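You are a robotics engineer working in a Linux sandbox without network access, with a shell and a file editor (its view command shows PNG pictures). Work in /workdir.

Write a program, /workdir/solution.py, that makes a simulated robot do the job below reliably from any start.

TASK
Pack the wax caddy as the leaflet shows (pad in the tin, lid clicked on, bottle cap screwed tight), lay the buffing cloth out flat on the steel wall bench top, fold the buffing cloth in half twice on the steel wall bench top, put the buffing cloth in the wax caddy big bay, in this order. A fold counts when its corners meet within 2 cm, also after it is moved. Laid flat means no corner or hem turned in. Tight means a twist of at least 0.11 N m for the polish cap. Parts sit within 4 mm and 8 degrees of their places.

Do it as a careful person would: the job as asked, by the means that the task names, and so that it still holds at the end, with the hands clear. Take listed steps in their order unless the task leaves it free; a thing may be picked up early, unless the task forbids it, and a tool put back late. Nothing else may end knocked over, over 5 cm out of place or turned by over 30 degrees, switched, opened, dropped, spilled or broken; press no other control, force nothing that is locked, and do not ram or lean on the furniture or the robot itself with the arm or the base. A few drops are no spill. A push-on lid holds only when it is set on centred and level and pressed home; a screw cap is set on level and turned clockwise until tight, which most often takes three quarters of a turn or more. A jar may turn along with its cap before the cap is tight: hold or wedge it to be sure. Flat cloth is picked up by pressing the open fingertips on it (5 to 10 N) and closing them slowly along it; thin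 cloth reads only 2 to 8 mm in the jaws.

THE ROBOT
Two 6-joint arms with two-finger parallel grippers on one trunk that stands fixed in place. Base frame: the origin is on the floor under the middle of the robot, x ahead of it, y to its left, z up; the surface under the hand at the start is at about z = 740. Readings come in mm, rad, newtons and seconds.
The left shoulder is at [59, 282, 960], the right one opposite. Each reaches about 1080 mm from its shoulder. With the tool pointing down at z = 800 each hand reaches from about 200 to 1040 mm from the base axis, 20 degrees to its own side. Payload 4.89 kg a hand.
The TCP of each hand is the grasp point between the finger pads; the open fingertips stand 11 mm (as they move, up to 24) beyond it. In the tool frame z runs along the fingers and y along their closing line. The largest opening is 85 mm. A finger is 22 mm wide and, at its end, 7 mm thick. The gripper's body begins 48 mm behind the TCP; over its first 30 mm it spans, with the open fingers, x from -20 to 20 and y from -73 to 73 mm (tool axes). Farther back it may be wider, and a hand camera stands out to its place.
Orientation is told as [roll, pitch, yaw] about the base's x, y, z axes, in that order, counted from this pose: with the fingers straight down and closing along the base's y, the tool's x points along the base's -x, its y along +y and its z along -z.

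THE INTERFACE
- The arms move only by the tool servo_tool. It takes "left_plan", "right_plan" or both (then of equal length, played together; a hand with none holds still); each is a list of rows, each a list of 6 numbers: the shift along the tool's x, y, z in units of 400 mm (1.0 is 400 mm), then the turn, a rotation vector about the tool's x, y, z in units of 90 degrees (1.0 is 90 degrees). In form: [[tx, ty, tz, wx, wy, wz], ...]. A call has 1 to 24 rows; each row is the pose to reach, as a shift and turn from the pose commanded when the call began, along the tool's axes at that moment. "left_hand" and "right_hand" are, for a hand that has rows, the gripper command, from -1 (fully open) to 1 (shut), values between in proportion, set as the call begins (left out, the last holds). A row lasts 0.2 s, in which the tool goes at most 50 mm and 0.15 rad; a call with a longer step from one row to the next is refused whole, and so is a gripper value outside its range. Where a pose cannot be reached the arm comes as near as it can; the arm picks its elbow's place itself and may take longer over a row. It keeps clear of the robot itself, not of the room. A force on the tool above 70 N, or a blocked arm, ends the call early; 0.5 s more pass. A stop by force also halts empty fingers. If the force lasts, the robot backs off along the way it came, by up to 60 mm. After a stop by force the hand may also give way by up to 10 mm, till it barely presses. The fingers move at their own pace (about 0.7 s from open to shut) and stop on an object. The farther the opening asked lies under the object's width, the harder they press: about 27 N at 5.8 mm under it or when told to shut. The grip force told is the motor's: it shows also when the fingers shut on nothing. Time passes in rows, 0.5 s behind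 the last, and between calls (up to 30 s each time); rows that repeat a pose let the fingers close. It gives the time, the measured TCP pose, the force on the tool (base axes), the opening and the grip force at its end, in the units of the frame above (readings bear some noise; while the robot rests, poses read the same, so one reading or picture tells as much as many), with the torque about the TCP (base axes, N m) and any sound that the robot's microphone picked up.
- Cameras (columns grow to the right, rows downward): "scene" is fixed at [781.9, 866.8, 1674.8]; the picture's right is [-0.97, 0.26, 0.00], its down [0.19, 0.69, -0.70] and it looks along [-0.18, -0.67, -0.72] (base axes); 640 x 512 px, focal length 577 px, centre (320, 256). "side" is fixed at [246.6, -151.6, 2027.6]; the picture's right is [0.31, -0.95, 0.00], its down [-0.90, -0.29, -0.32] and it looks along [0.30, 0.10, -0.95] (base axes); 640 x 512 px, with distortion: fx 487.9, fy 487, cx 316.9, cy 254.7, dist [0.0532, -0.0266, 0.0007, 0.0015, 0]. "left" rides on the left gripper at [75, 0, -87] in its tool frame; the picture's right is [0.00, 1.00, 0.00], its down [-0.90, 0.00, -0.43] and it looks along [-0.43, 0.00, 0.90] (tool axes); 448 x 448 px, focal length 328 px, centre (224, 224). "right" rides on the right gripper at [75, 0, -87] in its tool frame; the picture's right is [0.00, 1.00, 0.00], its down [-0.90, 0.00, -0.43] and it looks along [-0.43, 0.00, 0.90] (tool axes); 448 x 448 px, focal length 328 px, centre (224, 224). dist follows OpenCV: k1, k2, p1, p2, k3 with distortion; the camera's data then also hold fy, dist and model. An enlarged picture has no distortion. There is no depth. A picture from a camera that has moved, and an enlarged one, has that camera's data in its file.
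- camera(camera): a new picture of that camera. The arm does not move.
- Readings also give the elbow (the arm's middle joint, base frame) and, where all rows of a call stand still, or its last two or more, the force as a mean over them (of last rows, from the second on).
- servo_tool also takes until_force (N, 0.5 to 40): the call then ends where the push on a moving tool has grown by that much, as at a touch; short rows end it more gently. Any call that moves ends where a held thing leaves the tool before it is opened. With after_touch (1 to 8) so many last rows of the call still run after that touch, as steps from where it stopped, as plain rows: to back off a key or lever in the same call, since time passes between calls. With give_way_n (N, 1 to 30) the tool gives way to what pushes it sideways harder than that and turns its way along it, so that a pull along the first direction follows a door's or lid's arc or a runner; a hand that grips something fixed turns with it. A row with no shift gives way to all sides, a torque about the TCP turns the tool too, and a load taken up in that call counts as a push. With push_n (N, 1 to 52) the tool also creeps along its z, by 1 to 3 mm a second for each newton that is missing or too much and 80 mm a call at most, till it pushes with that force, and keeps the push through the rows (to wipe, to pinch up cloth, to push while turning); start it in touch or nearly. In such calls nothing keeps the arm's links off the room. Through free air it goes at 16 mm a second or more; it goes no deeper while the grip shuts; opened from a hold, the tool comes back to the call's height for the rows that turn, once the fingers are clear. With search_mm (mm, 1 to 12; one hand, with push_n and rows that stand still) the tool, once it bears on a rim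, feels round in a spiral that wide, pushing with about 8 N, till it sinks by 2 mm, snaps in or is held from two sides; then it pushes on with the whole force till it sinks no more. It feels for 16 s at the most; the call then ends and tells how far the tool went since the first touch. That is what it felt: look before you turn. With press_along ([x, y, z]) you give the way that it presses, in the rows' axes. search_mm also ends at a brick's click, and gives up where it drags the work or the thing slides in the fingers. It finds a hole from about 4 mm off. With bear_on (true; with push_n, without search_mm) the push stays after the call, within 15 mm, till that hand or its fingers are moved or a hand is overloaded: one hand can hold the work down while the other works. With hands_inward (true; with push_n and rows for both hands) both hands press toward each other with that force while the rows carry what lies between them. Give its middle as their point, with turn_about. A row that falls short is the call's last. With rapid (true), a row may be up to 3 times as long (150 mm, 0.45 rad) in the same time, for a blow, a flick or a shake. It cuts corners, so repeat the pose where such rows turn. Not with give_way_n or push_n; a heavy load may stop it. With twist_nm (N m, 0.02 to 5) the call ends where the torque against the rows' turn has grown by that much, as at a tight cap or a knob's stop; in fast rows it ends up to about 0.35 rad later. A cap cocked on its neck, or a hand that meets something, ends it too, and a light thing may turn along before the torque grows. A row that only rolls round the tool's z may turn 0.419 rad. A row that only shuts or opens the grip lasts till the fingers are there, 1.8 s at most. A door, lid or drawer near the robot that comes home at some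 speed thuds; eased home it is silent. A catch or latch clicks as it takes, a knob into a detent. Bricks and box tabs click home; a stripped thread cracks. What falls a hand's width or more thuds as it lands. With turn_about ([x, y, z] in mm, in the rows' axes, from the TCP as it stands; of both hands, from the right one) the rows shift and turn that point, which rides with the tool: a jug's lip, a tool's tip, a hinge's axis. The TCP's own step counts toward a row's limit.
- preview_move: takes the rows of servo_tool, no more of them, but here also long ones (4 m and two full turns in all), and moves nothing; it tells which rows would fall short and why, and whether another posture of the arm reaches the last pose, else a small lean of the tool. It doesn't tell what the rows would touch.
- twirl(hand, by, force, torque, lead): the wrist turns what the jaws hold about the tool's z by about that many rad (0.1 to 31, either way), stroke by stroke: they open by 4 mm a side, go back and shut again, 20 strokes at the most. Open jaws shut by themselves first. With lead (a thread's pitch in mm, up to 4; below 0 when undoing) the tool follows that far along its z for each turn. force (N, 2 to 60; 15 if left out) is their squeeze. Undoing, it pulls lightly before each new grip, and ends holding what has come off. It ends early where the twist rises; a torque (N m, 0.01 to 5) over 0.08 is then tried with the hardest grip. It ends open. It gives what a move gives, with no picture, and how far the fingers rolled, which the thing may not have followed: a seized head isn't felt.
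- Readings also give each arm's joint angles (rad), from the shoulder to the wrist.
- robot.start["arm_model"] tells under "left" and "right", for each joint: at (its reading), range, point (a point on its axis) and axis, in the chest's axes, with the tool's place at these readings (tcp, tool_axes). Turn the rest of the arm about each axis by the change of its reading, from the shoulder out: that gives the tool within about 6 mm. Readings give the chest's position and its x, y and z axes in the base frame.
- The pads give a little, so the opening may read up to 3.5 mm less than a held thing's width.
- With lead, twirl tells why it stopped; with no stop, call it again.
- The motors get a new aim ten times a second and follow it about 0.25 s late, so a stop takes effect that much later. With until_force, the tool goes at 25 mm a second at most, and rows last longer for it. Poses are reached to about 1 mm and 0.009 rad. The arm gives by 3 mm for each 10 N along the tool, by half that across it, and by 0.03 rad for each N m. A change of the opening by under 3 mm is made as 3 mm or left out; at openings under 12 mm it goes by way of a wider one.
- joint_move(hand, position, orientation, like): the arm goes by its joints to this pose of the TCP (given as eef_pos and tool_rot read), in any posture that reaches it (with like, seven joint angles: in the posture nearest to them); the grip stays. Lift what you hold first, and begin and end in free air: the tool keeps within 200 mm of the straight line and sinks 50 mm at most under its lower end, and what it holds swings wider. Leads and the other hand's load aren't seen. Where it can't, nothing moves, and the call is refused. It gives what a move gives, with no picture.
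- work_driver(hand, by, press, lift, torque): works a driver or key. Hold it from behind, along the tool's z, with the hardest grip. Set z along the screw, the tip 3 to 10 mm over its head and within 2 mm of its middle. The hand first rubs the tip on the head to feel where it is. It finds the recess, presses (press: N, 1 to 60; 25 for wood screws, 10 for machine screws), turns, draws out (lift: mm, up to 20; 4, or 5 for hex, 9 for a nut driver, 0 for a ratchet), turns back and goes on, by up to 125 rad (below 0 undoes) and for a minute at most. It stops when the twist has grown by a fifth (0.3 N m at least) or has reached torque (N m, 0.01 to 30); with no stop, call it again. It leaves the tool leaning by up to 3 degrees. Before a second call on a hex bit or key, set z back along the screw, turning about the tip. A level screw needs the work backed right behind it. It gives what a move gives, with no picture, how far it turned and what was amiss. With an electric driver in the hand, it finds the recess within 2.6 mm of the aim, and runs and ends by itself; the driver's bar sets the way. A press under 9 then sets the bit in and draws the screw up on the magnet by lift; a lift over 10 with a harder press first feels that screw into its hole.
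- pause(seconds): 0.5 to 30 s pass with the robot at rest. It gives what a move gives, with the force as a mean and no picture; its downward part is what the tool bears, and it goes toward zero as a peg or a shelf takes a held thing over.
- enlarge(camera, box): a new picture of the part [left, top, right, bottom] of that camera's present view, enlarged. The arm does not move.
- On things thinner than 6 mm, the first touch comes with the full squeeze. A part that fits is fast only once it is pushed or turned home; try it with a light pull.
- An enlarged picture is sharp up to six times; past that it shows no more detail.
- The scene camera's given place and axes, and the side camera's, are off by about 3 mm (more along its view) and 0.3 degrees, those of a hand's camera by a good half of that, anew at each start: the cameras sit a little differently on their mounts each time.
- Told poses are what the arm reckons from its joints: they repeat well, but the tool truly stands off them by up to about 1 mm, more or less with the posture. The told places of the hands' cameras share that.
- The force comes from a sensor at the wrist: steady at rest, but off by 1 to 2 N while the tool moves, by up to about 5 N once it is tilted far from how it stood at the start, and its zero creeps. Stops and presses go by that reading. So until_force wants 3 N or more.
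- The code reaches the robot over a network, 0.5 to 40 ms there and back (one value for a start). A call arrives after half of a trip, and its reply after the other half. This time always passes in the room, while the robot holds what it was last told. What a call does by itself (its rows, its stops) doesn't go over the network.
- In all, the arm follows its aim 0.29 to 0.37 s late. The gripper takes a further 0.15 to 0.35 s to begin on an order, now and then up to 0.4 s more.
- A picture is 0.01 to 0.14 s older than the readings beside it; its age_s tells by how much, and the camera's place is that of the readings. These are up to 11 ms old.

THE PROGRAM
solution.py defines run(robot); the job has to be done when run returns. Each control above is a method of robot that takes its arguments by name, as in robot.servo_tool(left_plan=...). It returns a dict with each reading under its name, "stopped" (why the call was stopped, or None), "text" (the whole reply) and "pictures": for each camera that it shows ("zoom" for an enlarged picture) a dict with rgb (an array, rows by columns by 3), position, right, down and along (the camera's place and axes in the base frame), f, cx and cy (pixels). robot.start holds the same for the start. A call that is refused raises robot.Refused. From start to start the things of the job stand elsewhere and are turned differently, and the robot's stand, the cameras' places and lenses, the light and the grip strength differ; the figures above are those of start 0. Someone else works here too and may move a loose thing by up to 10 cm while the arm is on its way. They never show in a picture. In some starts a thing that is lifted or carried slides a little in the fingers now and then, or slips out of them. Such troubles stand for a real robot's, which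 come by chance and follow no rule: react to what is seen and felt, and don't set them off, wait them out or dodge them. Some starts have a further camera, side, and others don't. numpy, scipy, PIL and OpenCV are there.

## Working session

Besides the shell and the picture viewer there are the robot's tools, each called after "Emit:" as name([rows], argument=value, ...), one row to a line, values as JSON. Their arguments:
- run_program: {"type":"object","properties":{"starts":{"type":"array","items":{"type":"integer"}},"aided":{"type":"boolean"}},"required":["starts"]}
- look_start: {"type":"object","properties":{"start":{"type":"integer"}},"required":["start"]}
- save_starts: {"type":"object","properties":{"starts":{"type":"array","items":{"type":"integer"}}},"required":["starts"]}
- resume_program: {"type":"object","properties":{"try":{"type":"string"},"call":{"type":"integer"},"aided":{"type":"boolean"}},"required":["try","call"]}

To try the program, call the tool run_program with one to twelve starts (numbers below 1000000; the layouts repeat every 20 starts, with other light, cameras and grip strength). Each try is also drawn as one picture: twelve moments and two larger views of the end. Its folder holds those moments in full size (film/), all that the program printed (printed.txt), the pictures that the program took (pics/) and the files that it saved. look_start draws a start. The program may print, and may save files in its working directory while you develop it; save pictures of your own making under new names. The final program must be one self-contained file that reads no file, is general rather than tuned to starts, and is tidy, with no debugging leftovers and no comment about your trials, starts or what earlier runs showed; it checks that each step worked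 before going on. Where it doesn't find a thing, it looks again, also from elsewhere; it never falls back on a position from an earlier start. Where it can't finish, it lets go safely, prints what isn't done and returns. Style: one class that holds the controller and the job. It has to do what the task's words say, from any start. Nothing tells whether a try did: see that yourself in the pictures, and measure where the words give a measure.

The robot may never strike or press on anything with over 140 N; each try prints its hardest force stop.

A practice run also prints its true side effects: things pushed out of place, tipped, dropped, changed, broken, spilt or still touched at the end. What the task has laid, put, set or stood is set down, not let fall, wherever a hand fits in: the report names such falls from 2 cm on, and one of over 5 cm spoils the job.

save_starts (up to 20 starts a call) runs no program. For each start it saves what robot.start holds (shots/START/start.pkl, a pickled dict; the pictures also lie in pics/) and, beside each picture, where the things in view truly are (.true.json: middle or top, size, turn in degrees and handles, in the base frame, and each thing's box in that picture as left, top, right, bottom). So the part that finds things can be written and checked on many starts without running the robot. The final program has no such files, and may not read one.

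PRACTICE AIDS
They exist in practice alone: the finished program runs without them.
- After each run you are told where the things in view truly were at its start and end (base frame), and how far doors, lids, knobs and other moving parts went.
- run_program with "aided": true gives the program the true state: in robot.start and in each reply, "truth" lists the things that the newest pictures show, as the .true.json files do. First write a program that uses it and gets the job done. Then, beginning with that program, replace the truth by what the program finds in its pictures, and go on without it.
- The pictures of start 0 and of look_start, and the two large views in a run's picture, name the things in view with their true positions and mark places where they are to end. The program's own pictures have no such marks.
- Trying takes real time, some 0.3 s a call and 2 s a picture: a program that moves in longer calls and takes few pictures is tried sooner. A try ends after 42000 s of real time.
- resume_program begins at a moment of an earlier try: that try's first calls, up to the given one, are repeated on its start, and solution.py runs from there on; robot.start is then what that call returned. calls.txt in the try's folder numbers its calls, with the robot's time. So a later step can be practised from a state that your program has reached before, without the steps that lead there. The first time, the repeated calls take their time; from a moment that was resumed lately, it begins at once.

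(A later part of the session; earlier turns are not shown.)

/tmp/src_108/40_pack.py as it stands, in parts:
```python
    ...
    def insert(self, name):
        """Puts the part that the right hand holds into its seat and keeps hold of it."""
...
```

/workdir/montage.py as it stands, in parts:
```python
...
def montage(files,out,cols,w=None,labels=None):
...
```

```bash
cd /workdir && cmp solution.py /tmp/solution_108.py && cmp solution.py runs/108_start247/solution.py && echo "file = tested file" && cat > /tmp/r108.py <<'E'
import numpy as np
C={236:[[512,-251,745],[519,-260,752],[522,-247,751],[512,-253,750]],
237:[[514,-309,745],[513,-322,751],[516,-307,748],[514,-309,747]],
238:[[513,-258,746],[512,-261,745],[513,-268,749],[515,-261,748]],
239:[[544,-283,747],[544,-283,745],[547,-291,754],[548,-282,755]],
240:[[616,-309,746],[617,-310,745],[617,-316,758],[623,-308,749]],
241:[[576,-297,748],[572,-298,747],[571,-296,745],[573,-306,754]],
242:[[623,-253,746],[621,-254,745],[623,-260,752],[625,-253,748]],
243:[[575,-297,749],[572,-300,745],[572,-303,751],[576,-297,751]],
244:[[517,-250,745],[514,-263,751],[516,-250,749],[518,-251,748]],
245:[[617,-312,751],[618,-300,745],[621,-300,748],[622,-298,750]],
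246:[[524,-296,747],[525,-300,745],[522,-307,749],[525,-296,748]],
247:[[656,-363,753],[657,-355,745],[657,-354,747],[658,-355,749]]}
# bay at start, bay at end, its turn, tin, bottle, brush, pad
P={236:((591,-330),(589,-331),-90,(739,-264),(739,-340),(738,-406),(739,-265)),
237:((591,-380),(589,-383),-90,(737,-317),(739,-395),(737,-460),(736,-319)),
238:((591,-330),(587,-330),-92,(738,-268),(736,-345),(734,-410),(738,-270)),
239:((591,-380),(596,-378),-90,(744,-310),(746,-388),(746,-453),(743,-309)),
240:((691,-380),(690,-382),-90,(840,-316),(839,-392),(838,-457),(840,-318)),
241:((641,-380),(639,-380),-90,(787,-312),(790,-389),(788,-454),(787,-314)),
242:((691,-330),(692,-329),-90,(842,-259),(842,-340),(841,-404),(842,-258)),
243:((641,-380),(640,-380),-91,(790,-317),(788,-392),(788,-458),(789,-318)),
244:((591,-330),(591,-330),-90,(741,-260),(742,-339),(739,-405),(740,-259)),
245:((691,-380),(691,-380),-90,(839,-310),(839,-390),(839,-456),(838,-308)),
246:((591,-380),(593,-380),-90,(743,-310),(743,-389),(743,-455),(742,-309)),
247:((741,-430),(734,-433),-91,(883,-367),(883,-445),(882,-510),(882,-369))}
for k,(b0,b,y,t,bo,br,p) in P.items():
    c=np.array(C[k],float); a=np.radians(y+90); R=np.array([[np.cos(a),np.sin(a)],[-np.sin(a),np.cos(a)]]); W=np.array(b)+np.array([(149,67),(149,-10.5),(149,-75)])@R
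    print(k,'corners %.1f'%np.linalg.norm(c-c[:,None],axis=2).max(),'wells',np.linalg.norm(np.array([t,bo,br])-W,axis=1).round(1),'pad %.1f'%np.linalg.norm(np.subtract(p,t)),'caddy moved %.1f'%np.linalg.norm(np.subtract(b,b0)))
E
python3 /tmp/r108.py
grep -c "^class " solution.py; grep -n "^class \|^def \|^import\|^from" solution.py; grep -n -i "open(\|pickle\|truth\|# dev\|imwrite" solution.py
cat runs/108_start*/printed.txt | grep -v "cloth lies\|laid down\|shaken\|measures" | sort | uniq -c
grep -n "print(" solution.py | cut -c1-140; sed -n '/def screw/,/^    def [a-z_]*(self.*):$/p' src/40_pack.py | head -50
python3 - <<'E'
import cv2,sys
sys.path.insert(0,'/workdir')
from montage import montage
ks=range(236,248); montage([cv2.imread(f'runs/108_start{k}/film.png')[600:,:] for k in ks],'m1.png',3,640,[str(k) for k in ks])
E
```

```text
file = tested file
236 corners 13.4 wells [1.  1.8 0. ] pad 1.0 caddy moved 2.2
237 corners 15.6 wells [1.4 1.8 2.2] pad 2.2 caddy moved 3.6
238 corners 10.4 wells [0.3 0.8 0.7] pad 2.0 caddy moved 4.0
239 corners 12.4 wells [1.4 1.1 1. ] pad 1.4 caddy moved 5.4
240 corners 14.3 wells [1.4 0.5 1. ] pad 2.0 caddy moved 2.2
241 corners 13.6 wells [1.4 2.5 1. ] pad 2.0 caddy moved 2.0
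242 corners 9.4 wells [3.2 1.1 0. ] pad 1.0 caddy moved 1.4
243 corners 7.8 wells [1.4 1.4 0.5] pad 1.4 caddy moved 1.0
244 corners 14.6 wells [3.2 2.5 1. ] pad 1.4 caddy moved 0.0
245 corners 14.9 wells [3.2 1.1 1.4] pad 2.2 caddy moved 0.0
246 corners 11.4 wells [3.2 1.8 1. ] pad 1.4 caddy moved 2.0
247 corners 11.4 wells [2.  1.1 0.7] pad 2.2 caddy moved 7.6
2
1:from collections import namedtuple
3:import cv2
4:import numpy as np
5:from scipy import ndimage
6:from scipy.optimize import least_squares
7:from scipy.signal import find_peaks
8:from scipy.spatial.transform import Rotation
72:class Unfinished(Exception):
76:class WaxKitJob:
1596:def run(robot):
     12 The bottle is packed.
     12 The brush is packed.
     12 The cap is packed.
      2 The folds did not come out right.
     12 The job is done.
     12 The lid is packed.
     12 The pad is packed.
     12 The tin is packed.
717:        print(f"The {name} lies on its side.")
892:            print(f"The {name} is packed.")
1345:            print("The cloth was shaken out by one corner.")
1355:        print(f"The cloth was laid down from two holds {width:.0f} mm apart.")
1370:            print(f"The cloth lies {share:.0%} open.")
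1557:        print(f"{'In the bay' if self.in_bay() else 'On the bench'}, the folded cloth measures "
1569:            print("The folds did not come out right.")
1588:            print("The job is done.")
1590:            print(f"Stopped, as {trouble}. Not done: {'; '.join(steps)}.")
    def screw(self, by, push):
        """Turns the pressing right hand clockwise, easing off what pushes it sideways; gives the twist."""
        ease = np.clip(0.15 * self.force("right")[:2], -1.5, 1.5)
        self.move("right", self.pose("right") + [*ease, 0, 0, 0, -by], push_n=push)
        self.log("screwed %.2f" % self.pose("right")[5], self.state["right_wrist_torque"][2], self.force("right"))  # dev
        return self.state["right_wrist_torque"][2]

    def tighten_cap(self):
```

View /workdir/m1.png

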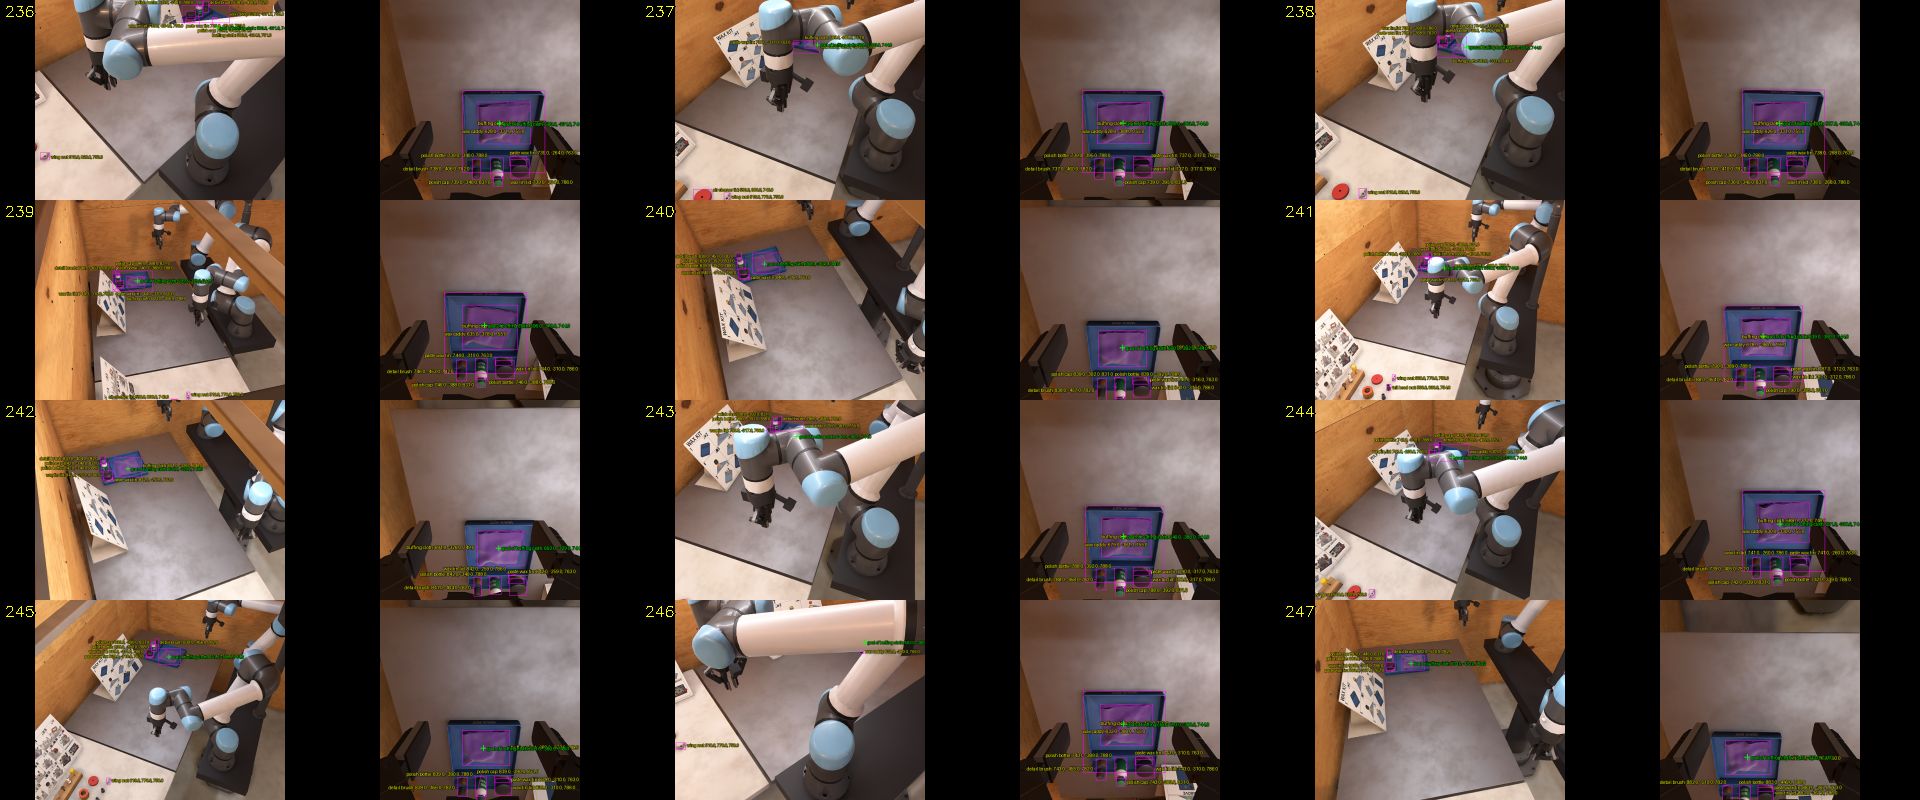

